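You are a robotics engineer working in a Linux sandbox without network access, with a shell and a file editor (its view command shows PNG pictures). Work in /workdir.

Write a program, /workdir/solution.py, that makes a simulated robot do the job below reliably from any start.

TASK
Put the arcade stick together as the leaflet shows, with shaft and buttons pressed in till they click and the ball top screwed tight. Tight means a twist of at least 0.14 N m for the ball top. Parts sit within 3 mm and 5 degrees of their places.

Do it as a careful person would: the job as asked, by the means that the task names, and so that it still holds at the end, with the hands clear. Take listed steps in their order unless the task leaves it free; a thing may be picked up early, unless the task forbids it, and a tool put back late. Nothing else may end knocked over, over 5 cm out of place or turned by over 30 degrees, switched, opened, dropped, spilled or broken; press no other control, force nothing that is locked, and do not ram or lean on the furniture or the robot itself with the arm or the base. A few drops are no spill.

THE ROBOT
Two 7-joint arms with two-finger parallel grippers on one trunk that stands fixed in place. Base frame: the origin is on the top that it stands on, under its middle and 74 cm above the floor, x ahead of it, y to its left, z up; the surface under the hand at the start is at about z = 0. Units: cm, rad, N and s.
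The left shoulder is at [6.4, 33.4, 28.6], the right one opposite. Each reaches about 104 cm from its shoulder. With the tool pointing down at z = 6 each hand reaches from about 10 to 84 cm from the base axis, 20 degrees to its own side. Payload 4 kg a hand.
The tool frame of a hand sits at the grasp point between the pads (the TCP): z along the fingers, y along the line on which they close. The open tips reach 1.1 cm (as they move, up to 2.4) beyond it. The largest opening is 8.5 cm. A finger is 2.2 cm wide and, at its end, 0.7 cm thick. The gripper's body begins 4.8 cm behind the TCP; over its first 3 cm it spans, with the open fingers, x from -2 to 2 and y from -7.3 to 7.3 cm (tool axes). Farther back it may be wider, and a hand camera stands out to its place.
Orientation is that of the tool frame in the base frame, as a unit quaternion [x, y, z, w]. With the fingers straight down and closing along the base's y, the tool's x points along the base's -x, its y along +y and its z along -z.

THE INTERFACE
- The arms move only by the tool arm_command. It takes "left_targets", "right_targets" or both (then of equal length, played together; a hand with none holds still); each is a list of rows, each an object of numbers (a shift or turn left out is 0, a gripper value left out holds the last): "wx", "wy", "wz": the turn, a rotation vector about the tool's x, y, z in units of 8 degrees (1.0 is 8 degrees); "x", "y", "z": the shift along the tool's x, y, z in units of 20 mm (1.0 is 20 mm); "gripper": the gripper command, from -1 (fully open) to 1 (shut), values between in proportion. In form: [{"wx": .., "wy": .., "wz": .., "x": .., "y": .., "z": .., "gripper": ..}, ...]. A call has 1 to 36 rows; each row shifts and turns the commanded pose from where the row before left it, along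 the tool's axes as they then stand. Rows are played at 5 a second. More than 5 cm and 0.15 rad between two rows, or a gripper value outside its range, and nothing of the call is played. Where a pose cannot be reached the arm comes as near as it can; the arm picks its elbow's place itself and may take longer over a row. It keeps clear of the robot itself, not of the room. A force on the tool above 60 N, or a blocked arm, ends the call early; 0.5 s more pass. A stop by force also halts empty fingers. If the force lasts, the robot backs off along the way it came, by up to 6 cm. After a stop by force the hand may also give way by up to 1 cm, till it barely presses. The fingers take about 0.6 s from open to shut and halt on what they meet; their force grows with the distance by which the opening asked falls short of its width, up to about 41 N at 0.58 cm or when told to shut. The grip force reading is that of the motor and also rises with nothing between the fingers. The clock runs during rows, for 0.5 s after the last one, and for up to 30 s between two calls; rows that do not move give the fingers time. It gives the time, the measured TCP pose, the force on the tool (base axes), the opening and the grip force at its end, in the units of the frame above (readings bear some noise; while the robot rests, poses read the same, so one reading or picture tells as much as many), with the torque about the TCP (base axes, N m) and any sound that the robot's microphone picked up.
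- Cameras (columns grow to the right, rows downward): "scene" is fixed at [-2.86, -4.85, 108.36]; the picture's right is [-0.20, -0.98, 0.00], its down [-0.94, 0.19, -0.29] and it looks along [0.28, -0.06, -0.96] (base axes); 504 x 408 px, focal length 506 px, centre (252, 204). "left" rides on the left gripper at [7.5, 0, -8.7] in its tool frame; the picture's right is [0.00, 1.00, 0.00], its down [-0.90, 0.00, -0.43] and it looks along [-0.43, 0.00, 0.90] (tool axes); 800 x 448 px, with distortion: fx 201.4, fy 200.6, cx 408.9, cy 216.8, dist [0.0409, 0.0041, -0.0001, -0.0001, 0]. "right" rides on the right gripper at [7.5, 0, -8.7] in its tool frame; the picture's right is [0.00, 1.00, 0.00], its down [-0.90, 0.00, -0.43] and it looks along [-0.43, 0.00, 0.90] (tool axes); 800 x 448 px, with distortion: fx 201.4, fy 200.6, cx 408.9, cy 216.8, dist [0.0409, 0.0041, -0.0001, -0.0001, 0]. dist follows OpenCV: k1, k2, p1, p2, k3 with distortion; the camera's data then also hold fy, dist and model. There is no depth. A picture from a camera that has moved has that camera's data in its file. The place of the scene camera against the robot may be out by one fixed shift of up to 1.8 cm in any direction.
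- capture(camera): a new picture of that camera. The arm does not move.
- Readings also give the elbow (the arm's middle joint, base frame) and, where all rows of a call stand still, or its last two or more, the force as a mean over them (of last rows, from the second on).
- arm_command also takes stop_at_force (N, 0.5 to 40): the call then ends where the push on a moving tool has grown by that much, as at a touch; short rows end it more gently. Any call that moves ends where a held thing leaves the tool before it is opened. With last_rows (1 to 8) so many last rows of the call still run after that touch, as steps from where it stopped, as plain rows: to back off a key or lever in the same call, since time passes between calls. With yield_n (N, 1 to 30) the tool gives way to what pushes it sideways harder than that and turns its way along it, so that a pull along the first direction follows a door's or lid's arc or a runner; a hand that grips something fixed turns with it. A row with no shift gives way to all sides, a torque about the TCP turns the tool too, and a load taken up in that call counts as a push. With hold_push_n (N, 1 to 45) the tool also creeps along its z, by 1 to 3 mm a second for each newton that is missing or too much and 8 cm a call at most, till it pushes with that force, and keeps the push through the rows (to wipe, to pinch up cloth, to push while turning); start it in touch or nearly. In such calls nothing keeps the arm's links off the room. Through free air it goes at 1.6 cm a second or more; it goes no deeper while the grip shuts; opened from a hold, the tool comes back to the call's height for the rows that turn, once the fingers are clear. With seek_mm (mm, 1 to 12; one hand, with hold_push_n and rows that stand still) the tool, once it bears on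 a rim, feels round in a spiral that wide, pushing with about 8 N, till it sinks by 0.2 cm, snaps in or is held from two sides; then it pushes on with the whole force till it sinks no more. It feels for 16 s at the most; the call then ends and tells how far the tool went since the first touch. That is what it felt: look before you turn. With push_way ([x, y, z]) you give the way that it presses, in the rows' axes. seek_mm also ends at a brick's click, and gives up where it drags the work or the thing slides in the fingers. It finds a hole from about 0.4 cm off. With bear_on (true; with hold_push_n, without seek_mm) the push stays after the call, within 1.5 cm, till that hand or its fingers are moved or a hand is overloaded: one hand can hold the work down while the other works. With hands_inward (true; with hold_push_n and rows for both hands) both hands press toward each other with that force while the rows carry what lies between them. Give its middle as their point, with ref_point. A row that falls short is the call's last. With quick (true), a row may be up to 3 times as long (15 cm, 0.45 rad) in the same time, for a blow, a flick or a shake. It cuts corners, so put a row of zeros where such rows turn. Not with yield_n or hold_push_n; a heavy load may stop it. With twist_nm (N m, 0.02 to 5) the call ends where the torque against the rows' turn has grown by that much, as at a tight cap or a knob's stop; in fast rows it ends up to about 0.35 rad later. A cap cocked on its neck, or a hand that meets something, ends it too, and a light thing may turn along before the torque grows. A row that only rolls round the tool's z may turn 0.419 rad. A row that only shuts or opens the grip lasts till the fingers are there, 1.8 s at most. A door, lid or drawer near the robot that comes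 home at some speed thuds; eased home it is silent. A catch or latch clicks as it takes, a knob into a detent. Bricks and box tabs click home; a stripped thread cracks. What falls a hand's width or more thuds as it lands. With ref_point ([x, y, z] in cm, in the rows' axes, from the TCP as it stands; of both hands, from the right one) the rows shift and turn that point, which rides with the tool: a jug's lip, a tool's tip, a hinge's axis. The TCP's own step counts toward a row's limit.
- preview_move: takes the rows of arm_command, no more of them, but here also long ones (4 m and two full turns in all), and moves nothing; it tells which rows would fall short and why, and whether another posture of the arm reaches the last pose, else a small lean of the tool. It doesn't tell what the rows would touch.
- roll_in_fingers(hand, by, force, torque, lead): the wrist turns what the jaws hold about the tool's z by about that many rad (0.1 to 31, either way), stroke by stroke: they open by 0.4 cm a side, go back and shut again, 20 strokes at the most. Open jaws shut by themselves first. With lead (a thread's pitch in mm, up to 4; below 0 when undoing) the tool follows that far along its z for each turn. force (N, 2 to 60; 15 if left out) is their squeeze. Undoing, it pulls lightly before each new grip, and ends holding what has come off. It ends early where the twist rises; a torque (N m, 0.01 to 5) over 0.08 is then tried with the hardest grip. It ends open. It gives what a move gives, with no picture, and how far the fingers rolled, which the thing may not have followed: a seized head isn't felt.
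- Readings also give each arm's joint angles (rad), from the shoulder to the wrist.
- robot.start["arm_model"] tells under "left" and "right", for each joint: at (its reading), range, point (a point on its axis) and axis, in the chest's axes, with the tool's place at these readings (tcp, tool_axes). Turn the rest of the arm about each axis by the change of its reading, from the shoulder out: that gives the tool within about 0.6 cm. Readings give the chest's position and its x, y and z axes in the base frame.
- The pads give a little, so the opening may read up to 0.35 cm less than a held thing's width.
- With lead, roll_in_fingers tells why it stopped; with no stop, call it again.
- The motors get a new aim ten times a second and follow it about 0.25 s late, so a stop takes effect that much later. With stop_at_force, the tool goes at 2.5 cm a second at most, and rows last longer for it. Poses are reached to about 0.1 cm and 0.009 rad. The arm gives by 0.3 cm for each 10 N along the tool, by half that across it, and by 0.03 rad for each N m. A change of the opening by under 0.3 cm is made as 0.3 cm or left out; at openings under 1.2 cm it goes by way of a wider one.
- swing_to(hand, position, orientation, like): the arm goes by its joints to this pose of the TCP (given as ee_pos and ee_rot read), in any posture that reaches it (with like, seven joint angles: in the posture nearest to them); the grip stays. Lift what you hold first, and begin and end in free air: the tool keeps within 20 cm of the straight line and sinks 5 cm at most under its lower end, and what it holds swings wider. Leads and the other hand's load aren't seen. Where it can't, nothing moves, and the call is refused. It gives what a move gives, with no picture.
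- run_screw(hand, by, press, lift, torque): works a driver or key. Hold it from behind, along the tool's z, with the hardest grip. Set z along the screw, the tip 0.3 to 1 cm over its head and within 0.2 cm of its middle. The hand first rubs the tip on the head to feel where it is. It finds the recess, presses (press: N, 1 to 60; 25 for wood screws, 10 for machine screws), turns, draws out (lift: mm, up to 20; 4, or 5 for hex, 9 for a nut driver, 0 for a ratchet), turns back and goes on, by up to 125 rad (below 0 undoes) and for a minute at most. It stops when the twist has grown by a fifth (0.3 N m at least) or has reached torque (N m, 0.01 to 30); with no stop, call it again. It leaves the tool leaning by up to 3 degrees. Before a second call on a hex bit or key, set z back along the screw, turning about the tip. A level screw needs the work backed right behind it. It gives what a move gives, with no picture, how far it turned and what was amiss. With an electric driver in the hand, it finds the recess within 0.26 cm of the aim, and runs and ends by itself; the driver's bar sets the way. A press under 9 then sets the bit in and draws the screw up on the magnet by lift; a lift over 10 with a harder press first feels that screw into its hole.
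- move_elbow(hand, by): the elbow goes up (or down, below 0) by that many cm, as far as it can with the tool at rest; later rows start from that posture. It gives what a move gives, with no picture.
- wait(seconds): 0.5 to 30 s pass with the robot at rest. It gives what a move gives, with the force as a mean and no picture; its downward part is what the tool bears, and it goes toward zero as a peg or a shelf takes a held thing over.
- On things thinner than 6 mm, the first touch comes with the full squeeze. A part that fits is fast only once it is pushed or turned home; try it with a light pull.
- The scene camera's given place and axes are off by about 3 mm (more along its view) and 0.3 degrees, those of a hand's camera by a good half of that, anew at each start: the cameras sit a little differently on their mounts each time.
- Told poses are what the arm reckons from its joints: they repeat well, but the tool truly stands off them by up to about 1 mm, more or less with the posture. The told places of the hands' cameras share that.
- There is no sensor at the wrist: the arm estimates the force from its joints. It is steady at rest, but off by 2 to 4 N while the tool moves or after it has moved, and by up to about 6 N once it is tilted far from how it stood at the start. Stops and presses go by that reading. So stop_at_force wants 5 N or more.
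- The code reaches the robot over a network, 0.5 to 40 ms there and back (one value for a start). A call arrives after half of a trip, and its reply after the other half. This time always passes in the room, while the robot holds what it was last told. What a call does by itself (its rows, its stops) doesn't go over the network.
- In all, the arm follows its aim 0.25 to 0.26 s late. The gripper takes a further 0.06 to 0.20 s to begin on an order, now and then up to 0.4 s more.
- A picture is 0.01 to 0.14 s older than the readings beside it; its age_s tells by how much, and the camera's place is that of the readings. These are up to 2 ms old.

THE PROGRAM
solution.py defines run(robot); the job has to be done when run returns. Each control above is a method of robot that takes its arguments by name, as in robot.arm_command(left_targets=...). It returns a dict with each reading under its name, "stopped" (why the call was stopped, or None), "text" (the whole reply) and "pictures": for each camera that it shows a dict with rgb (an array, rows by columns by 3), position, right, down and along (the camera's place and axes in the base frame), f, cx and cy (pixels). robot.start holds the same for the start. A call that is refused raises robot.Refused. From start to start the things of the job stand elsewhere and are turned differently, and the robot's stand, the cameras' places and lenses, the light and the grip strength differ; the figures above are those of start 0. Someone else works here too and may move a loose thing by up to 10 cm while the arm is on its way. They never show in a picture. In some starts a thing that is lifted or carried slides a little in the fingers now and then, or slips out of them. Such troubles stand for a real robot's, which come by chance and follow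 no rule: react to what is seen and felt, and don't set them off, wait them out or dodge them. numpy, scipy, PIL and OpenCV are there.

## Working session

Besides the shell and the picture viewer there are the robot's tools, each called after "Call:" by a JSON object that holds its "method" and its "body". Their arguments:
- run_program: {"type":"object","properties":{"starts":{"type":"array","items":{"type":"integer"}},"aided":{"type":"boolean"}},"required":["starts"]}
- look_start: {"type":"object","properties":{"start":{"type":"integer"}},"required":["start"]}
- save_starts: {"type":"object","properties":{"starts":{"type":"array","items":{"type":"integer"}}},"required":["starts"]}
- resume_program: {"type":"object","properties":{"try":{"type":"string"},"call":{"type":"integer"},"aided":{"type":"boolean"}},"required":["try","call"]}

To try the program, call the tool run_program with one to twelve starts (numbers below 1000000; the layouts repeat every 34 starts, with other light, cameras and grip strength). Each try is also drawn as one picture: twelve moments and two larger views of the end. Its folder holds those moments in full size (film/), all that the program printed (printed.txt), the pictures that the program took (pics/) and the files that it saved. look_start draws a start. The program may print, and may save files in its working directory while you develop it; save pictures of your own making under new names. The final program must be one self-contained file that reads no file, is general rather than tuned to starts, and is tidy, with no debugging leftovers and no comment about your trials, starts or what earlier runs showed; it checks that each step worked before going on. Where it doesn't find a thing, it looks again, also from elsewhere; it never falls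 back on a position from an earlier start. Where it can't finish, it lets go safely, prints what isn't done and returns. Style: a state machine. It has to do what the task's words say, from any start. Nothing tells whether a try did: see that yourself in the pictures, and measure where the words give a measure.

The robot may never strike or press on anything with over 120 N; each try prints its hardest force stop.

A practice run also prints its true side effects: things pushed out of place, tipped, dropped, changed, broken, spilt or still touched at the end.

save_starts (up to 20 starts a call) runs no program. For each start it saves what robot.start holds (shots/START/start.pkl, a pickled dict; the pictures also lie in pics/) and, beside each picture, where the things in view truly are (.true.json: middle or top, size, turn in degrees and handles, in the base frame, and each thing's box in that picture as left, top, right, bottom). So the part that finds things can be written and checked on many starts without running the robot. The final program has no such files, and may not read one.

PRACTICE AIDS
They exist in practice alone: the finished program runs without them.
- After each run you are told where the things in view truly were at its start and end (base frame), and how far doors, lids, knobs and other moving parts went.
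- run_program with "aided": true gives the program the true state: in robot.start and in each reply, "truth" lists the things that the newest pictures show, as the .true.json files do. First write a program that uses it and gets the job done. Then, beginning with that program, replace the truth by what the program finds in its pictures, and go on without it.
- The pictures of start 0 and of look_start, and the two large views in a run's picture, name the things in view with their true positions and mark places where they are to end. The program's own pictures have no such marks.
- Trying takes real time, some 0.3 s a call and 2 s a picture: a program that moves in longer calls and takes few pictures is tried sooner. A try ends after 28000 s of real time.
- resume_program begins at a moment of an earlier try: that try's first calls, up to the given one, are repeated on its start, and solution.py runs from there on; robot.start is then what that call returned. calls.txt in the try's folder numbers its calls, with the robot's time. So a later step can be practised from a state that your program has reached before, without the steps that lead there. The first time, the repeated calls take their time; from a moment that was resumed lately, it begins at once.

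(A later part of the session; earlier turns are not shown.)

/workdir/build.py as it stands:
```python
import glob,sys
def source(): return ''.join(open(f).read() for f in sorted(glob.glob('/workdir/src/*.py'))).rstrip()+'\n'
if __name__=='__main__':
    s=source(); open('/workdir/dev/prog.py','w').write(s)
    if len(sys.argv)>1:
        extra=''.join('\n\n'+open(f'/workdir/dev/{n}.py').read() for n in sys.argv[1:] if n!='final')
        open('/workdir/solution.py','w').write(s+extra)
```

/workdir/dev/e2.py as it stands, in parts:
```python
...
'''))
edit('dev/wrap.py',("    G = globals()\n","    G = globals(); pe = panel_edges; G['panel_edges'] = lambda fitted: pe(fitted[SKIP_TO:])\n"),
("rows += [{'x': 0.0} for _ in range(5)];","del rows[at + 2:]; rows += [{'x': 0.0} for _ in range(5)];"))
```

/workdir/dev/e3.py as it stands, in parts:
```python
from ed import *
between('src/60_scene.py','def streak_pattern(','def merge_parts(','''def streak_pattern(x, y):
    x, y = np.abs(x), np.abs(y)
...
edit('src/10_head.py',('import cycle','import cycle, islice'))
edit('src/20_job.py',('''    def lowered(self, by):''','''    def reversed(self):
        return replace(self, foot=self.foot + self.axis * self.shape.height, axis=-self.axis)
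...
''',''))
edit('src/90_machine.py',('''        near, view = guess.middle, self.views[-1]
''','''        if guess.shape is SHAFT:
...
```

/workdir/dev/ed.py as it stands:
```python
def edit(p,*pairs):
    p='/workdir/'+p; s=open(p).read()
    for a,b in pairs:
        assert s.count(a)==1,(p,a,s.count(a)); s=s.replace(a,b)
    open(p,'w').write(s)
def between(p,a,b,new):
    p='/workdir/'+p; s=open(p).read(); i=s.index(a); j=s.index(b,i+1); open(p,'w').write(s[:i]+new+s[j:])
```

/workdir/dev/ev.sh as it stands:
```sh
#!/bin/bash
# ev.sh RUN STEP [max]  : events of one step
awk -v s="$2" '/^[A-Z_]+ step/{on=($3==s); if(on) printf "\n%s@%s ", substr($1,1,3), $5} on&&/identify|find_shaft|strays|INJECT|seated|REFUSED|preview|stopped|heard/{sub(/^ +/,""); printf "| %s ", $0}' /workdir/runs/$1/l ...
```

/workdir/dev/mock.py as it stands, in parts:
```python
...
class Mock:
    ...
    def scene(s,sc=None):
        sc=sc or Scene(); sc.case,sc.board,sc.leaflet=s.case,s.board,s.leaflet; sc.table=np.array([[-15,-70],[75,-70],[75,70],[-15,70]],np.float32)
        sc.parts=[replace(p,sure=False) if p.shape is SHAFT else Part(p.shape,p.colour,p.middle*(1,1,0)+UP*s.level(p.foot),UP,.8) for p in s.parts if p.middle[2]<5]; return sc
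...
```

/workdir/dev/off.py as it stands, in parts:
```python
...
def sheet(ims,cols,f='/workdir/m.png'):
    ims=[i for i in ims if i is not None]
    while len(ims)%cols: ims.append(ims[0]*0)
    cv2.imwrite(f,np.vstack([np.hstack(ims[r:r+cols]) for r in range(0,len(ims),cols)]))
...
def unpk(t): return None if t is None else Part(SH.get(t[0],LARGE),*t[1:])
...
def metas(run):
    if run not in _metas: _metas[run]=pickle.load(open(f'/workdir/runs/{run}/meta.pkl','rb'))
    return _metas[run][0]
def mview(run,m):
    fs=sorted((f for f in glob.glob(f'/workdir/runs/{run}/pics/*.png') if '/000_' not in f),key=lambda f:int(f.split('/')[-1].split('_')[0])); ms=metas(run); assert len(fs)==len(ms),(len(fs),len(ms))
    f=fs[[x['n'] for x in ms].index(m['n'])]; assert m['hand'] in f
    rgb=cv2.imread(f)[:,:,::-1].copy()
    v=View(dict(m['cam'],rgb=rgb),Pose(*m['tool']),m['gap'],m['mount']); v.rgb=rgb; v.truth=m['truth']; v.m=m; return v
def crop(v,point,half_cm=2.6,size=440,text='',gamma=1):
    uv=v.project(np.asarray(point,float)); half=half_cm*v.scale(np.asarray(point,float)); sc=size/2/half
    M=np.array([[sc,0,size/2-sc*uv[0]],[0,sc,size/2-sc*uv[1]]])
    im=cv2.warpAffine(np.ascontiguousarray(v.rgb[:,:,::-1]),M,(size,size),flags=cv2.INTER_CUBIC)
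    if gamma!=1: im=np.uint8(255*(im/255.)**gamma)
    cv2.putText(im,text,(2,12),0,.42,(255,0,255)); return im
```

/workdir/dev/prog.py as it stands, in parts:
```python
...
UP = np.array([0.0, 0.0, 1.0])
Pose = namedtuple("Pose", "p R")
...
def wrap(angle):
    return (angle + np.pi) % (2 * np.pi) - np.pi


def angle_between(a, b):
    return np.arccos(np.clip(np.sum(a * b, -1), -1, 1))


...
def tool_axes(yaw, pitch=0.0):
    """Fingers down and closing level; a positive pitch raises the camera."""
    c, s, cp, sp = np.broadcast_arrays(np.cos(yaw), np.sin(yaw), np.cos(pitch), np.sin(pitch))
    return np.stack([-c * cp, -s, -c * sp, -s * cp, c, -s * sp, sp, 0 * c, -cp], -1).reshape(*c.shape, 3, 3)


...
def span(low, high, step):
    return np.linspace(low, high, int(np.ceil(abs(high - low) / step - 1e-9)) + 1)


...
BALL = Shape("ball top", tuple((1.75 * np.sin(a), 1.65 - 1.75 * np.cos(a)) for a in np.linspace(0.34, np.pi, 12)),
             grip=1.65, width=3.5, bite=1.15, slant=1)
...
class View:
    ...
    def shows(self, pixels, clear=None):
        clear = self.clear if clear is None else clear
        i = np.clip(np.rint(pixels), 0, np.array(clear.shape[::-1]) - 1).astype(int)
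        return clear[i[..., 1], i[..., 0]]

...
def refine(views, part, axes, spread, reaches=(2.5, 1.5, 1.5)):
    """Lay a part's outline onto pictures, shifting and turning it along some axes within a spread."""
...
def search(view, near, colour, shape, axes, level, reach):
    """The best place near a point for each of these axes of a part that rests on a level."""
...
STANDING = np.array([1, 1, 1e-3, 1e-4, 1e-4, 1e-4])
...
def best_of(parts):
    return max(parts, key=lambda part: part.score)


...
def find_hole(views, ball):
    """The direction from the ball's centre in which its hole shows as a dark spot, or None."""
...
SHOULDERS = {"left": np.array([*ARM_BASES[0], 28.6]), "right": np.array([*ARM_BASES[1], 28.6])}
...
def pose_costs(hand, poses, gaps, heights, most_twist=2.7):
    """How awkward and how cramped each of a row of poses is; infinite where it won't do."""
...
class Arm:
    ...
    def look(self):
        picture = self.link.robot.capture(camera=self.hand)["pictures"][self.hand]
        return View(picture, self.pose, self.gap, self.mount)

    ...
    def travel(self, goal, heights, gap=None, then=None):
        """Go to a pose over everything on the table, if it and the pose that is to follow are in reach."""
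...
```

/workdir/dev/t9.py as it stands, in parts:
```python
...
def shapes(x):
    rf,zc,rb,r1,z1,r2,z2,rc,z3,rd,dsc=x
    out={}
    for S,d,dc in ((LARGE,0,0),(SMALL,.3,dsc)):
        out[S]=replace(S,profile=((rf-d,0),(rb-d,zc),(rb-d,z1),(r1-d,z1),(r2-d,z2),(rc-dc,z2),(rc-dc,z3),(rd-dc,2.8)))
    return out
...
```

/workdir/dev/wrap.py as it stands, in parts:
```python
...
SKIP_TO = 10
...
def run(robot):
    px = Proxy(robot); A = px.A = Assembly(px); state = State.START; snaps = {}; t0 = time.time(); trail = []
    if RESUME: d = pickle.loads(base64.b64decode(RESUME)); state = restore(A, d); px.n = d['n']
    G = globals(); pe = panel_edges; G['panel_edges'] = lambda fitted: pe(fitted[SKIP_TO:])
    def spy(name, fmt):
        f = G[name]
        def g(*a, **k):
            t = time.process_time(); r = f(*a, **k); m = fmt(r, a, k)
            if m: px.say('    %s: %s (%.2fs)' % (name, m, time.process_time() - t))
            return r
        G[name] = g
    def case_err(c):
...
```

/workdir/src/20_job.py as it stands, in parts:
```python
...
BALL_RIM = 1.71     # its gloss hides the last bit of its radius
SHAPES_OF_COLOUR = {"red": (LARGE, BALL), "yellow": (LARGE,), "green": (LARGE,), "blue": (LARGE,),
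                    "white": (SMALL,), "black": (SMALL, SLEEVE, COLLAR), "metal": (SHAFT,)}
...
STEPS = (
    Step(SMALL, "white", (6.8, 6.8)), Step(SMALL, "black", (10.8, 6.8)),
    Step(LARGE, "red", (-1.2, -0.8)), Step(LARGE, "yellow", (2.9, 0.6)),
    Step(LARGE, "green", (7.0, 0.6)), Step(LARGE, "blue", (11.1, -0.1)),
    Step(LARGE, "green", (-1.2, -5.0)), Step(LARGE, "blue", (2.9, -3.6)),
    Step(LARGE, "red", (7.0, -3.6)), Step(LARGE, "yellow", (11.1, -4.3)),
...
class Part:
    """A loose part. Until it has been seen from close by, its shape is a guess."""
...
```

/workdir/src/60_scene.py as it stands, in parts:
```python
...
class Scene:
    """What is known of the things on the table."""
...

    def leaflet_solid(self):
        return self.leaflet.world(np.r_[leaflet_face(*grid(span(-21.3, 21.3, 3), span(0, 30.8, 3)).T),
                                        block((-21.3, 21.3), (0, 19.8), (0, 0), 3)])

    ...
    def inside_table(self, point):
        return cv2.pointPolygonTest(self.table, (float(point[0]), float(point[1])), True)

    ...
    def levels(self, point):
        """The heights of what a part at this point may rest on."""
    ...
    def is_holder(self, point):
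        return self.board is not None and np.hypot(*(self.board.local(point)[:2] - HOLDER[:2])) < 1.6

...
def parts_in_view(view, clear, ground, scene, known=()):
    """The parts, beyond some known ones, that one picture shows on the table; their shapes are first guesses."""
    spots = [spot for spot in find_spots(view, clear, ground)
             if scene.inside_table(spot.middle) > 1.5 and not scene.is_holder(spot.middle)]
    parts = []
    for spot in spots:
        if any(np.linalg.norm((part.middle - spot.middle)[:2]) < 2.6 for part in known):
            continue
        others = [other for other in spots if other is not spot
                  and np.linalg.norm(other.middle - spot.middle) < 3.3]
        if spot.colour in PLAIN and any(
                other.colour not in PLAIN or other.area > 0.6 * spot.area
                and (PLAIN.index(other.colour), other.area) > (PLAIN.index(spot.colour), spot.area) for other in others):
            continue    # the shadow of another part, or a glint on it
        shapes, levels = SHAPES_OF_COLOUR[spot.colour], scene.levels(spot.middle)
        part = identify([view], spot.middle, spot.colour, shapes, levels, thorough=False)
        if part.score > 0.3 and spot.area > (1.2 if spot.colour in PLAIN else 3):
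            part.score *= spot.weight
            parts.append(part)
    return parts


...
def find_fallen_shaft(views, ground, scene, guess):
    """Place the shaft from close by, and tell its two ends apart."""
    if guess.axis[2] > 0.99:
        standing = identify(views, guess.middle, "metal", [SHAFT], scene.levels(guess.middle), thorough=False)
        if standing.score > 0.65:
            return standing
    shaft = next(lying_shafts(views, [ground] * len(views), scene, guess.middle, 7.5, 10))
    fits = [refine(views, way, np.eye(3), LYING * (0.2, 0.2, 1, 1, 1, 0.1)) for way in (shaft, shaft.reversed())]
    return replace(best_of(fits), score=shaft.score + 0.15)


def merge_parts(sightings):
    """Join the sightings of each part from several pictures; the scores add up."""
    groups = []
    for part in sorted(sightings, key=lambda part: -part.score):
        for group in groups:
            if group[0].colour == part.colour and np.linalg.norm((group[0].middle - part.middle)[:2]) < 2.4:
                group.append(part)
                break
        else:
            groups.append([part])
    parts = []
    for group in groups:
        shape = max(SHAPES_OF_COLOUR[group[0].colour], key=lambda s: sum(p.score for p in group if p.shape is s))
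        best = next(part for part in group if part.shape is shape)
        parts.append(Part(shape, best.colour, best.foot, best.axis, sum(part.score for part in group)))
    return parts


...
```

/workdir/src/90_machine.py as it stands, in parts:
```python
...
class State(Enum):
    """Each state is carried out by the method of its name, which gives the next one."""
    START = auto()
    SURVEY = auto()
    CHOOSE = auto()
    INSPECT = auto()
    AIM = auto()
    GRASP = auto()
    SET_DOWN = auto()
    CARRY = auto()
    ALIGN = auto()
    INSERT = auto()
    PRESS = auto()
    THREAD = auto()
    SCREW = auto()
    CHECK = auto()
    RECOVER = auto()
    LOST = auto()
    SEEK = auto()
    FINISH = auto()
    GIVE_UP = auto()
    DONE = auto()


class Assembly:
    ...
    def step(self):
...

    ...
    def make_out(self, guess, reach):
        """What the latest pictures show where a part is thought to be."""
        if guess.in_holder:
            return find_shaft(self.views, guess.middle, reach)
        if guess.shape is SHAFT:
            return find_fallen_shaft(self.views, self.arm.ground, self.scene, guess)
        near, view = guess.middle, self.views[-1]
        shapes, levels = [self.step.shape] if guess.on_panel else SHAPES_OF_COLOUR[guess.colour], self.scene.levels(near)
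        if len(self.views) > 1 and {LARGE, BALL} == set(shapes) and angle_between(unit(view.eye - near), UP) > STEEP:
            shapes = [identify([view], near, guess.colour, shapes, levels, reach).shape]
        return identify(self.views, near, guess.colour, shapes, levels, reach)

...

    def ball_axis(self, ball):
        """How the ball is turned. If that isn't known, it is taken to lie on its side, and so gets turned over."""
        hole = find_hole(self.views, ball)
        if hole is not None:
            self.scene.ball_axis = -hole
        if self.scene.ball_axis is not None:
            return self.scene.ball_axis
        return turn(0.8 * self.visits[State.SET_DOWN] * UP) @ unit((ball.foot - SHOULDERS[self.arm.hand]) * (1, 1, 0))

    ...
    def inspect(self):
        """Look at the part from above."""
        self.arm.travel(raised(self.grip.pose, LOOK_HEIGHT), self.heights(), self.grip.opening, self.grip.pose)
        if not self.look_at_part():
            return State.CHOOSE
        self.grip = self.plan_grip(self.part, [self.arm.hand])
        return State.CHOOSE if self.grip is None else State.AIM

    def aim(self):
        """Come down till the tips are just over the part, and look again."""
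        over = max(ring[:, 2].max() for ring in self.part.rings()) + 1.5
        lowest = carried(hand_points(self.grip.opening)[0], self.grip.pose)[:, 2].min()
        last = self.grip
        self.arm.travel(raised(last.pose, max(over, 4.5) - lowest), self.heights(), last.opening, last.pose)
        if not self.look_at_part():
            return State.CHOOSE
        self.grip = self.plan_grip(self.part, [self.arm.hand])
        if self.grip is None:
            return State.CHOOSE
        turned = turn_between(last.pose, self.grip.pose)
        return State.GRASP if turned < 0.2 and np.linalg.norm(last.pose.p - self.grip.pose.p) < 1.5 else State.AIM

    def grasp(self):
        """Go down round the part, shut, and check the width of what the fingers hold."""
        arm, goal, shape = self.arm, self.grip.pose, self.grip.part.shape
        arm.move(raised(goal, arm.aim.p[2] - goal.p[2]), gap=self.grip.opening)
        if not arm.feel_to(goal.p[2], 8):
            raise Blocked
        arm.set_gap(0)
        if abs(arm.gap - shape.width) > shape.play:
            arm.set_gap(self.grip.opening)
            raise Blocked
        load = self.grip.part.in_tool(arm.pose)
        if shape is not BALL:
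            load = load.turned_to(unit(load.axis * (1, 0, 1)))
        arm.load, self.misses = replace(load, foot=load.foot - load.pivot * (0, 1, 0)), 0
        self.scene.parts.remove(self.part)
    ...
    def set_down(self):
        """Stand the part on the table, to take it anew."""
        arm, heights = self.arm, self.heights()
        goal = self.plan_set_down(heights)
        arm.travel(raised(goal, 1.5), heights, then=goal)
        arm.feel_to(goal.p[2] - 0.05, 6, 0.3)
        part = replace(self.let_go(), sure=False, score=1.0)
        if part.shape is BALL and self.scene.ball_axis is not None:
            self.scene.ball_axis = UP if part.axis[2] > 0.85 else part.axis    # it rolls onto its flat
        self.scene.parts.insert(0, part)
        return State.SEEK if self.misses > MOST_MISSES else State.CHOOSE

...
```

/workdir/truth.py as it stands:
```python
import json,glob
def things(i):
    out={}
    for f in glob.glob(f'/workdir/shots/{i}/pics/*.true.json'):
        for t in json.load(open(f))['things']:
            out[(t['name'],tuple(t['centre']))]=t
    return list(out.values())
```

```bash
cd /workdir/dev; python - <<'E'
from ed import *
edit('src/60_scene.py',('''    return replace(best_of(fits), score=shaft.score + 0.15)''','''    best = max(fits, key=lambda fit: fit.score + 0.04 * guess.sure * (fit.axis @ guess.axis))
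    return replace(best, score=shaft.score + 0.15)'''))
E
cd ..; grep -E "^[A-Z_]+ step 1[23]|INJECT" runs/024_start29/log.txt | awk '{printf "%s ", ($1=="INJECT")?"!!":substr($1,1,3) ($1=="CHOOSE"?$3"@"$5:"")}' | sed 's/INS AIM GRA CAR/iagc/g'; echo; dev/ev.sh 024_start29 12 14 130; dev/ev.sh 024_start29 13 24 120
```

```text
!! !! CHO12@264 INS AIM AIM AIM GRA CAR !! LOS SEE SUR CHO12@320 iagc ALI CAR ALI INS ALI CAR ALI INS CHE CHO13@369 iagc !! LOS SEE CHO13@402 iagc SET CHO13@425 INS AIM REC CHO13@440 iagc SET CHO13@463 INS AIM AIM GRA CAR SET CHO13@490 iagc ALI INS THR CAR ALI INS THR CAR ALI INS THR CAR SET CHO13@540 INS AIM CHO13@555 INS AIM CHO13@571 INS AIM CHO13@586 SUR CHO13@603 iagc SET CHO13@626 INS AIM AIM GRA CAR SET CHO13@654 iagc SET CHO13@677 INS AIM REC CHO13@691 iagc SET CHO13@714 iagc SET CHO13@738 iagc SET REC CAR SET CHO13@766 iagc SET CHO13@791 iagc SET CHO13@815 INS AIM AIM GRA CAR SET CHO13@842 iagc ALI INS THR SCR CHE 
INS@273 | black dust collar mid[43.16 23.65 1.55] ax[-0. -0. 1.] s0.89~ dust collar err[-0.34 -0.05 -0.05] tilt 0 
AIM@276 | black dust collar mid[43.18 23.63 1.55] ax[0. -0. 1.] s0.33~ peg board err[0.58 -0.57 0.25] tilt 0 | black dust collar m
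AIM@279 | black small mid[41.12 20.81 2.4 ] ax[-0. -0. 1.] s0.33~ dust collar err[-0.08 -0.19 0.8 ] tilt 0 | black dust collar mid
AIM@282 | black dust collar mid[41.25 20.78 1.55] ax[0. -0. 1.] s0.83~ dust collar err[0.05 -0.22 -0.05] tilt 0 
CAR@288 | INJECT row 4 of 11 | 290 380.5 arm_ l n16 p[32.2 5.23 15.17] y119.8/-0.3/0.2 F[1 1 -1] g0.00 heard: thud 
LOS@290 | refine: seated s0.15 dz 0.17 ~ lever shaft err[-0.27 -0.28 -0.58] tilt 0 
INS@329 | black dust collar mid[41.13 19.62 1.55] ax[0. -0. 1.] s0.91~ dust collar err[-0.07 -0.28 -0.05] tilt 0 
AIM@332 | black dust collar mid[41.11 19.63 1.55] ax[0. -0. 1.] s0.86~ dust collar err[-0.09 -0.27 -0.05] tilt 0 
INS@346 | 349 451.0 arm_ l n22 p[32.33 5.13 12.56] y90.2/0.3/-0.2 F[0 1 1] g2.23 {'stop_at_force': 7} stopped in row 9 (left hand)
INS@356 | 361 474.9 arm_ l n22 p[32.38 5.58 12.53] y75.7/9.9/-0.0 F[-1 0 1] g2.23 {'stop_at_force': 7} stopped in row 9 (left hand
CHE@364 | refine: seated s0.75 dz 0.52 ~ lever shaft err[-0.18 -0.33 -0.23] tilt 0 | refine: seated s0.63 dz 0.21 ~ dust collar er
INS@380 | red large mid[23.5 19.15 1.4 ] ax[-0. 0. 1.] s0.62~ ball top err[-0.2 0.05 -0.3 ] tilt 0 
AIM@383 | red ball top mid[23.6 19.1 1.7] ax[0. -0. 1.] s0.52~ ball top err[-0.1 0. -0. ] tilt 0 | red ball top mid[23.6
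CAR@389 | INJECT row 11 of 15 
SEE@392 | strays_in_view: [([30.9, 8.2, 6.9], 8.0)] | strays_in_view: [([30.6, 8.6, 6.9], 6.3)] 
INS@411 | red ball top mid[30.71 8.24 7.5 ] ax[0. -0. 1.] s0.74~ ball top err[0.01 0.04 -0. ] tilt 0 
AIM@414 | red ball top mid[30.76 8.29 7.5 ] ax[0. -0. 1.] s0.53~ ball top err[0.06 0.09 -0. ] tilt 0 
INS@435 | red ball top mid[22.06 20.26 1.7 ] ax[0. -0. 1.] s0.73~ ball top err[-0.14 0.06 -0. ] tilt 78 
AIM@438 | 439 preview n11 right hand would fall short: row 4, 5 (row 4: the arm would meet the other arm; short by 0.2 c
INS@449 | red large mid[22.02 20.22 1.4 ] ax[-0. 0. 1.] s0.65~ ball top err[-0.18 0.02 -0.3 ] tilt 78 
AIM@452 | red ball top mid[22.05 20.26 1.7 ] ax[0. -0. 1.] s0.74~ ball top err[-0.15 0.06 -0. ] tilt 78 | red ball top m
INS@473 | red ball top mid[20.68 20.81 1.7 ] ax[0. -0. 1.] s0.69~ ball top err[-0.12 -0.09 -0. ] tilt 106 
AIM@476 | red ball top mid[20.57 20.81 1.7 ] ax[0. -0. 1.] s0.78~ ball top err[-0.23 -0.09 -0. ] tilt 106 | red ball top
AIM@479 | red ball top mid[20.83 20.9 1.7 ] ax[0. -0. 1.] s0.58~ ball top err[0.03 0. -0. ] tilt 106 | red ball top mid[
INS@499 | red ball top mid[21.18 19.68 1.7 ] ax[0. -0. 1.] s0.75~ ball top err[-0.12 -0.02 -0. ] tilt 43 
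AIM@502 | red ball top mid[21.1 19.74 1.7 ] ax[0. -0. 1.] s0.60~ ball top err[-0.2 0.04 -0. ] tilt 43 | red ball top mid
INS@511 | 514 686.5 arm_ r n5 p[32.17 5.61 13.29] y-89.7/-0.6/0.3 F[0 -1 0] g3.35 {'stop_at_force': 7} stopped in row 5 
INS@549 | red ball top mid[15.07 9.93 1.7 ] ax[0. -0. 1.] s0.69~ ball top err[0.17 -0.07 -0. ] tilt 43 
AIM@552 | red large mid[14.97 10.22 1.4 ] ax[-0. -0. 1.] s0.57~ ball top err[0.07 0.22 -0.3 ] tilt 43 | red large mid[14
INS@565 | red large mid[38.98 -32.51 1.4 ] ax[0. -0. 1.] s0.63~ large err[0.18 -0.11 -0. ] tilt 0 
AIM@568 | red large mid[39.02 -32.54 1.4 ] ax[0. -0. 1.] s0.62~ large err[0.22 -0.14 -0. ] tilt 0 | red large mid[39. -3
INS@580 | red large mid[39.88 -39.23 1.4 ] ax[0. -0. 1.] s0.69~ large err[0.18 -0.13 -0. ] tilt 0 
AIM@583 | red large mid[39.91 -39.26 1.4 ] ax[0. 0. 1.] s0.71~ large err[0.21 -0.16 -0. ] tilt 0 | red large mid[39.89 -
INS@612 | red large mid[14.71 9.92 1.4 ] ax[-0. -0. 1.] s0.63~ ball top err[-0.19 -0.08 -0.3 ] tilt 43 
AIM@615 | red ball top mid[14.75 9.72 1.7 ] ax[0. -0. 1.] s0.61~ ball top err[-0.15 -0.28 -0. ] tilt 43 | red ball top m
```

```bash
cd /workdir/dev; cat > t41.py <<'E'
from off import *
run=sys.argv[1]; ms=[m for m in metas(run) if m['fitted']==13 and m['state'] in('INSPECT','AIM')]; ims=[]; out=[]
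for m in ms:
    T=[t for t in m['truth'] if 'ball' in t['name']]
    if not T or np.linalg.norm(unpk(m['part']).middle-T[0]['centre'])>3: continue
    t=T[0]; v=mview(run,m); b=refine([v],search(v,np.array(t['centre']),'red',BALL,[UP],t['centre'][2]-1.68,.6)[0],np.eye(3),STANDING); h=find_hole([v],b)
    out.append('%s%d t%d %s'%(m['state'][0],m['n'],t['tilt'],'-' if h is None else 'H%.0f'%np.degrees(angle_between(-h,UP))))
    if m['state']=='AIM': ims.append(crop(v,t['centre'],2.2,150,out[-1]))
print(', '.join(out)); sheet(ims,8)
E
python t41.py 024_start29
```

```text
I383 t0 -, A386 t0 -, I414 t0 -, A417 t0 -, I438 t78 -, I452 t78 -, A455 t78 -, I476 t106 -, A479 t106 H110, A482 t106 -, I502 t43 -, A505 t43 -, I552 t43 -, A555 t43 -, I615 t43 -, A618 t43 -, A643 t139 -, A646 t139 -, I666 t43 -, A669 t43 -, I689 t0 -, I703 t0 -, A706 t0 -, I727 t46 -, A730 t46 -, I751 t46 -, A754 t46 -, I778 t46 -, A782 t46 -, I804 t83 -, A807 t83 -, I827 t78 -, A830 t78 H79, A833 t78 -, I854 t0 -, A857 t0 -
```

View /workdir/m.png

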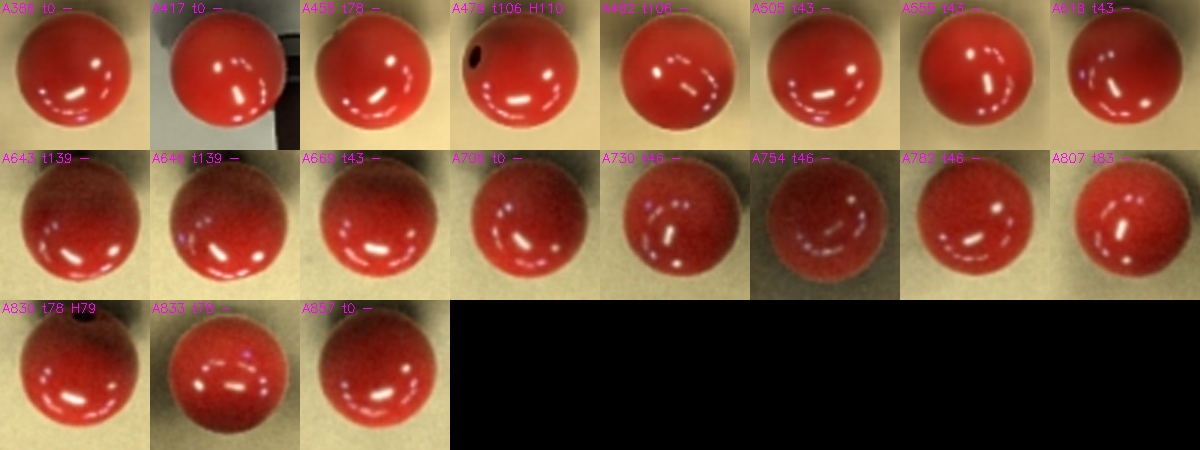

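```bash
cd /workdir; awk '/^AIM step 13 call 476/{on=1} /^AIM step 13 call 502/{on=0} on' runs/024_start29/log.txt | grep -E "grip|sf|stop_at|^SET" | sed -E 's/ q\[[^]]*\]//; s/\{.*//; s/ +/ /g' | cut -c1-120; cat dev/mock.py | head -70 | cut -c1-170 | grep -n -i "ball" 
```

```text
 grip right cost 29.1 p[20.88 21.1 2.75] yp[-136. -20.] open 5.7
 grip right cost 28.0 p[21.22 21.2 2.75] yp[-136. -20.] open 5.7
 484 641.0 arm_ r n10 p[21.25 21.16 2.67] y-135.6/-20.0/0.2 F[ 1 1 -1] g5.67 
SET_DOWN step 13 call 485 t=643
 488 651.5 arm_ r n7 p[22.72 19.97 2.42] y0.2/60.0/-0.1 F[-1 -2 2] g3.47 
 grip right cost 6.8 p[21.18 19.97 2.9 ] yp[ -0. -29.] open 5.7
 grip right cost 3.4 p[21.18 19.68 2.82] yp[-15. 0.] open 5.7
4:NAMES={'large':LARGE,'small':SMALL,'lever':SHAFT,'shaft':SLEEVE,'dust':COLLAR,'ball':BALL}
15:                S=NAMES[k]; c=cols[S].pop() if S in cols else {SHAFT:'metal',BALL:'red'}.get(S,'black'); a=np.radians(t['tilt']); y=np.radians(t['yaw'])
```

```bash
cd /workdir/dev; grep -n "SHAPES_OF_COLOUR" ../src/*.py mock.py | cut -c1-150; cat > e4.py <<'E'
from ed import *
between('src/20_job.py','SHAPES_OF_COLOUR = ','PLAIN = ','')
edit('src/60_scene.py',
('''    def leaflet_solid(self):''','''    def shapes(self, colour):
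        """The shapes of this colour that are still to be fitted."""
        return list(dict.fromkeys(step.shape for step in STEPS[len(self.fitted):] if step.colour == colour))

    def leaflet_solid(self):'''),
('''        shapes, levels = SHAPES_OF_COLOUR[spot.colour], scene.levels(spot.middle)
''','''        shapes, levels = scene.shapes(spot.colour), scene.levels(spot.middle)
'''),
('''             if scene.inside_table(spot.middle) > 1.5 and not scene.is_holder(spot.middle)]''',
'''             if scene.shapes(spot.colour) and scene.inside_table(spot.middle) > 1.5 and not scene.is_holder(spot.middle)]'''),
('''        shape = max(SHAPES_OF_COLOUR[group[0].colour], key=lambda s: sum(p.score for p in group if p.shape is s))
        best = next(part for part in group if part.shape is shape)
        parts.append(Part(shape, best.colour, best.foot, best.axis, sum(part.score for part in group)))
''','''        best = max(group, key=lambda part: sum(other.score for other in group if other.shape is part.shape))
        parts.append(replace(best, score=sum(part.score for part in group)))
'''))
edit('src/90_machine.py',
('''        shapes, levels = [self.step.shape] if guess.on_panel else SHAPES_OF_COLOUR[guess.colour], self.scene.levels(near)
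''','''        shapes, levels = [self.step.shape] if guess.on_panel else self.scene.shapes(guess.colour), self.scene.levels(near)
'''),
('''    AIM = auto()
''','''    SEEK_HOLE = auto()
    AIM = auto()
'''),
('''        return State.CHOOSE if self.grip is None else State.AIM

''','''        if self.grip is None:
            return State.CHOOSE
        return State.SEEK_HOLE if self.step.shape is BALL and self.scene.ball_axis is None else State.AIM

    def seek_hole(self):
        """Look at the ball from low down on all sides, till its hole shows."""
        arm, heights = self.arm, self.heights()
        R = tool_axes(np.arctan2(*(self.part.foot - SHOULDERS[arm.hand])[1::-1]) + span(0.55, 5.75, 1.04), -0.35)
        poses = Pose(self.part.pivot + 5.7 * UP + 3 * R[..., 0], R)
        for k in np.flatnonzero(np.isfinite(pose_costs(arm.hand, poses, (8.5,), heights))):
            with suppress(Blocked):
                arm.travel(Pose(poses.p[k], R[k]), heights, 8.5)
                view = arm.look()
                self.note_hole([view], refine([view], self.part, np.eye(3), STANDING, (4, 2.5, 1.5)))
            if self.scene.ball_axis is not None:
                break
        return State.AIM

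'''),
('''        hole = find_hole(self.views, ball)
        if hole is not None:
            self.scene.ball_axis = -hole
        if self.scene''','''        self.note_hole(self.views, ball)
        if self.scene'''),
('''    def ball_axis(self, ball):''','''    def note_hole(self, views, ball):
        hole = find_hole(views, ball)
        if hole is not None:
            self.scene.ball_axis = -hole

    def ball_axis(self, ball):'''),
('part.axis[2] > 0.85','part.axis[2] > 0.94'))
edit('dev/wrap.py',("    G = globals();","    if SKIP_TO: Scene.shapes = lambda s, c: list(dict.fromkeys(t.shape for t in STEPS if t.colour == c))\n    G = globals();"))
E
python e4.py; cd ..; python build.py wrap; cd dev; sed -n 1,200p mock.py | wc -l; timeout 500 python mock.py 0.15 13 19 2 2>&1 | tail -5 | cut -c1-300
```

```text
../src/20_job.py:43:SHAPES_OF_COLOUR = {"red": (LARGE, BALL), "yellow": (LARGE,), "green": (LARGE,), "blue": (LARGE,),
../src/60_scene.py:187:        shapes, levels = SHAPES_OF_COLOUR[spot.colour], scene.levels(spot.middle)
../src/60_scene.py:272:        shape = max(SHAPES_OF_COLOUR[group[0].colour], key=lambda s: sum(p.score for p in group if p.shape is s))
../src/90_machine.py:186:        shapes, levels = [self.step.shape] if guess.on_panel else SHAPES_OF_COLOUR[guess.colour], self.scene.levels(near)
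mock.py:83:        if not c: return Part(SHAPES_OF_COLOUR.get(colour,[SHAFT])[0],colour,near*(1,1,0),UP,.1)
112
13 OK  14 t938 strain 1.01 cpu 49 ['small@0/0', 'large@83/6', 'large@0/0', 'large@0/0', 'ball@101/0', 'ball@47/0', 'ball@109/0', 'ball@70/6', 'ball@90/0'] 0sur 0see 0sur 3see 3set 7see 7sur 8see 8sur 13set 13set 13see 13sur 13set 13set 13see 13sur 13set 13set 13see 13sur 13set 13see 13set 13see 13su
19 OK  14 t377 strain 0.99 cpu 23 [] 0sur 2set 
2 OK  14 t533 strain 1.00 cpu 25 ['large@83/0', 'large@83/0', 'large@0/0'] 0sur 5set 5see 5sur 5see 5sur 5set 5see 5sur 5set 
```

```bash
cd /workdir; ls; wc -l src/*; sed -n 1,30p dev/wrap.py; ls runs | tail -5
```

```text
build.py
dev
lay.png
m.png
m0.png
m1.png
m2.png
pics
runs
shots
solution.py
src
src_019
src_022
start0
truth.py
   103 src/10_head.py
   172 src/20_job.py
    95 src/30_view.py
   180 src/40_fixed.py
   299 src/50_parts.py
   293 src/60_scene.py
   208 src/70_plan.py
   170 src/80_arm.py
   584 src/90_machine.py
  2104 total
# ---- development wrapper
import pickle, time, traceback, base64, io
np.set_printoptions(precision=2, suppress=True, linewidth=200)
RESUME = None
SEED = 0
STOP_AFTER = 99
SKIP_TO = 10
DROP = 0.6
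LATE = 0.5
class Proxy:
    def __init__(s, robot):
        s.r = robot; s.start = robot.start; s.Refused = robot.Refused; s.n = 0; s.log = open('log.txt', 'w', buffering=1)
        s.dropped = []; s.rng = np.random.default_rng(int(abs(sum(robot.start['left_ee_pos'])) * 1000) + SEED); s.truth = robot.start.get('truth'); s.metas = []; s.A = None; s.state = ''; s.clock = robot.start.get('clock', 0)
    def say(s, *a): print(*a, file=s.log)
    def __getattr__(s, name):
        def f(**k):
            if name == 'arm_command' and DROP and s.state in ('CARRY', 'SET_DOWN') and s.A.arm.load is not None and len(k) == 1 and len(s.dropped) < 8:
                rows = list(k.values())[0]; step = len(s.A.scene.fitted)
                if 8 < len(rows) < 32 and s.dropped.count(step) < 1 and s.rng.random() < DROP:
                    at = len(rows) - int(s.rng.integers(1, 6)) if s.rng.random() < LATE else int(s.rng.integers(2, len(rows) - 1))
                    del rows[at + 2:]; rows += [{'x': 0.0} for _ in range(5)]; rows[at]['gripper'] = float(1 - (s.A.arm.gap + 0.9) / 4.25); rows[at + 3]['gripper'] = 1.0
                    s.dropped.append(step); s.say('  INJECT row %d of %d' % (at, len(rows) - 5))
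            try: r = getattr(s.r, name)(**k)
            except s.Refused as e: s.say('  REFUSED', name, e); raise
            s.n += 1
            if name == 'preview_move':
                if 'every row' not in r['text']: s.say('  %d preview n%d' % (s.n, len(list(k.values())[0])), r['text'][:200])
                return r
            if r.get('truth') is not None and name == 'capture': s.truth = r['truth']
            if name == 'capture':
024_start29
024_start30
024_start31
024_start32
024_start33
```

```bash
cd /workdir; sed -n 30,120p dev/wrap.py; cat build.py; cat dev/ev.sh; cat dev/ll.sh
```

```text
            if name == 'capture':
                arm = s.A.arms[k['camera']]; p = r['pictures'][k['camera']]
                s.metas.append(dict(n=s.n, state=s.state, hand=arm.hand, tool=tuple(arm.pose), gap=arm.gap, mount=arm.mount.copy(), truth=r.get('truth'),
                    cam={a: b for a, b in p.items() if a != 'rgb'}, load=pk(arm.load), part=pk(s.A.part), fitted=len(s.A.scene.fitted), case=s.A.scene.case and tuple(s.A.scene.case), ground=arm.ground,
                    board=s.A.scene.board and tuple(s.A.scene.board)))
                s.say('  %d capture %s' % (s.n, arm.hand)); return r
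            s.clock = r.get('clock', s.clock)
            hs = [h for h in ('left', 'right') if h + '_targets' in k or k.get('hand') == h] or [s.A.arm.hand]
            ex = [x for x in r['text'].split('\n') if x and not x.startswith(('stops so far', 'left_', 'right_', 'chest', 'clock', 'left joints', 'right joints', 'truth'))]
            o = {a: b for a, b in k.items() if not a.endswith('targets') and a not in ('hand', 'position', 'orientation', 'like', 'push_way')}
            for h in hs:
                R = Rotation.from_quat(r[h + '_ee_rot']).as_matrix(); y, p = np.degrees(yaw_pitch(R))
                s.say('  %d %.1f %s %s n%d p%s y%.1f/%.1f/%.1f F%s g%.2f q%s' % (s.n, s.clock, name[:4], h[0], len(k.get(h + '_targets', ())), np.array(r[h + '_ee_pos']), y, p, np.degrees(R[2, 1]),
                      np.round(r[h + '_contact_force']).astype(int), r[h + '_finger_gap'], np.round(r[h + '_joint angles'], 1)), o or '', ' | '.join(ex)[:330])
            return r
        return f
def pk(p): return None if p is None else (p.shape.name, p.colour, p.foot.copy(), p.axis.copy(), float(p.score), p.sure)
SH = {s.name: s for s in (LARGE, SMALL, SHAFT, SLEEVE, COLLAR, BALL)}
def unpk(t): return None if t is None else Part(SH.get(t[0], LARGE), *t[1:])
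def snapshot(A, state):
    sc = A.scene
    return dict(state=state.name, case=sc.case and tuple(sc.case), leaflet=sc.leaflet and tuple(sc.leaflet), board=sc.board and tuple(sc.board), table=sc.table, parts=[pk(p) for p in sc.parts], fitted=len(sc.fitted),
        arms={h: (a.mount, a.calibrated, a.ground, pk(a.load), tuple(a.aim)) for h, a in A.arms.items()}, hand=A.arm.hand, part=pk(A.part), part_i=sc.parts.index(A.part) if A.part in sc.parts else None,
        grip=A.grip and (A.grip.cost, A.grip.hand, tuple(A.grip.pose), A.grip.opening, pk(A.grip.part)), aim_at=A.aim_at and tuple(A.aim_at))
def restore(A, d):
    sc = A.scene
    sc.case, sc.leaflet, sc.board = (d[k] and Frame(*d[k]) for k in ('case', 'leaflet', 'board')); sc.table = d['table']; sc.parts = [unpk(p) for p in d['parts']]; sc.fitted = list(STEPS[:d['fitted']])
    for h, (m, c, g, l, aim) in d['arms'].items(): a = A.arms[h]; a.mount, a.calibrated, a.ground, a.load, a.aim = m, c, g, unpk(l), Pose(*aim)
    A.arm = A.arms[d['hand']]; A.part = sc.parts[d['part_i']] if d['part_i'] is not None else unpk(d['part'])
    A.grip = d['grip'] and Grip(d['grip'][0], d['grip'][1], Pose(*d['grip'][2]), d['grip'][3], unpk(d['grip'][4])); A.aim_at = d['aim_at'] and Pose(*d['aim_at'])
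    return State[d['state']]
def near_truth(px, part):
    T = [t for t in px.truth or () if part.shape.name.split()[-1] in t['name'] or np.linalg.norm(np.subtract(t['centre'], part.middle)) < 1.5]
    if not T: return ''
    t = min(T, key=lambda t: np.linalg.norm(np.subtract(t['centre'], part.middle)))
    return '~ %s err%s tilt %s' % (t['name'], part.middle - t['centre'], t['tilt'])
def show(p): return '%s %s mid%s ax%s s%.2f' % (p.colour, p.shape.name, p.middle, p.axis, p.score)
def run(robot):
    px = Proxy(robot); A = px.A = Assembly(px); state = State.START; snaps = {}; t0 = time.time(); trail = []
    if RESUME: d = pickle.loads(base64.b64decode(RESUME)); state = restore(A, d); px.n = d['n']
    if SKIP_TO: Scene.shapes = lambda s, c: list(dict.fromkeys(t.shape for t in STEPS if t.colour == c))
    G = globals(); pe = panel_edges; G['panel_edges'] = lambda fitted: pe(fitted[SKIP_TO:])
    def spy(name, fmt):
        f = G[name]
        def g(*a, **k):
            t = time.process_time(); r = f(*a, **k); m = fmt(r, a, k)
            if m: px.say('    %s: %s (%.2fs)' % (name, m, time.process_time() - t))
            return r
        G[name] = g
    def case_err(c):
        T = [t for t in px.truth or () if 'case' in t['name']]
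        return '%s %.2f' % (np.array(c[:2]), np.degrees(c[2])) + (' true %s %s' % (T[0]['centre'][:2], T[0]['yaw']) if T else '')
    spy('identify', lambda r, a, k: k.get('thorough', True) and show(r) + near_truth(px, r))
    spy('strays_in_view', lambda r, a, k: str([(s.middle.round(1).tolist(), round(float(s.area), 1)) for s in r]) if r else '')
    spy('find_shaft', lambda r, a, k: show(r) + near_truth(px, r))
    spy('find_load', lambda r, a, k: 'foot %s->%s slant %.1f->%.1f s%.2f %s' % (a[1].foot, r.foot, np.degrees(slant(a[1].axis)), np.degrees(slant(r.axis)), r.score, near_truth(px, r.in_base(a[0].tool))))
    spy('refine', lambda r, a, k: a[3] is SEATED and 'seated s%.2f dz %.2f %s' % (r.score, r.foot[2] - a[1].foot[2], near_truth(px, r)))
    spy('fit_case', lambda r, a, k: '%s met %.2f %s' % (case_err(r[0]), r[2], '' if r[1] is None else np.r_[r[1][:3], np.degrees(r[1][3:])]))
    try:
        while state is not State.DONE and len(A.scene.fitted) < STOP_AFTER:
            px.state = state.name; snaps[px.n] = dict(snapshot(A, state), n=px.n); k = len(A.scene.fitted)
            px.say('%s step %d call %d t=%.0f' % (state.name, k, px.n, px.clock))
            if state.name in ('RECOVER', 'SET_DOWN', 'GIVE_UP', 'SURVEY', 'SEEK', 'LOST') or A.visits[state] >= 1 + A.visits[State.SET_DOWN]: trail.append('%d%s' % (k, state.name[:3].lower()))
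            old = state; state = A.enter(state)
            if old is State.SURVEY and len(A.scene.fitted) < SKIP_TO: A.scene.fitted = list(STEPS[:SKIP_TO])
            if old is State.SURVEY: px.say('    parts:', '; '.join('%s %s %s %.1f' % (p.colour, p.shape.name, p.middle[:2].round(), p.score) for p in A.scene.parts))
            if old.name in ('CHOOSE', 'INSPECT', 'AIM') and A.grip and state.name in ('INSPECT', 'AIM', 'GRASP'): px.say('    grip %s cost %.1f p%s yp%s open %.1f' % (A.grip.hand, A.grip.cost, A.grip.pose.p, np.degrees(yaw_pitch(A.grip.pose.R)).round(), A.grip.opening))
            if old is State.ALIGN: px.say('    aim', A.aim_at.p)
    except Exception: tb = traceback.format_exc(); px.say(tb); print(tb[-200:])
    print('fitted', len(A.scene.fitted), 'sim %.0f real %.0f' % (px.clock, time.time() - t0), ' '.join(trail)[:300])
    pickle.dump((px.metas, snaps), open('meta.pkl', 'wb'))
import glob,sys
def source(): return ''.join(open(f).read() for f in sorted(glob.glob('/workdir/src/*.py'))).rstrip()+'\n'
if __name__=='__main__':
    s=source(); open('/workdir/dev/prog.py','w').write(s)
    if len(sys.argv)>1:
        extra=''.join('\n\n'+open(f'/workdir/dev/{n}.py').read() for n in sys.argv[1:] if n!='final')
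        open('/workdir/solution.py','w').write(s+extra)
#!/bin/bash
# ev.sh RUN STEP [max]  : events of one step
awk -v s="$2" '/^[A-Z_]+ step/{on=($3==s); if(on) printf "\n%s@%s ", substr($1,1,3), $5} on&&/identify|find_shaft|strays|INJECT|seated|REFUSED|preview|stopped|heard/{sub(/^ +/,""); printf "| %s ", $0}' /workdir/runs/$1/log.txt | sed -E 's/ +/ /g; s/arcade //g; s/ \([0-9.]+s\)//g; s/\[ /[/g; s/identify: //g; s/button //g; s/ q\[[^]]*\]//g' | grep '|' | cut -c1-${4:-170} | head -${3:-30}
#!/bin/bash
# ll.sh RUN FROMLINE TOLINE [width]
sed -n "$2,$3p" /workdir/runs/$1/log.txt | grep -v ' capture ' | sed -E 's/ q\[[^]]*\]//; s/\{.stop_at_force.: ([0-9]+)\}/sf\1/; s/the force on the tool changed.*//; s/arm_ //; s/ +/ /g; s/arcade //; s/ call [0-9]+//; s/ \([0-9.]+s\)$//; s/\[ /[/g' | cut -c1-${4:-190}
```

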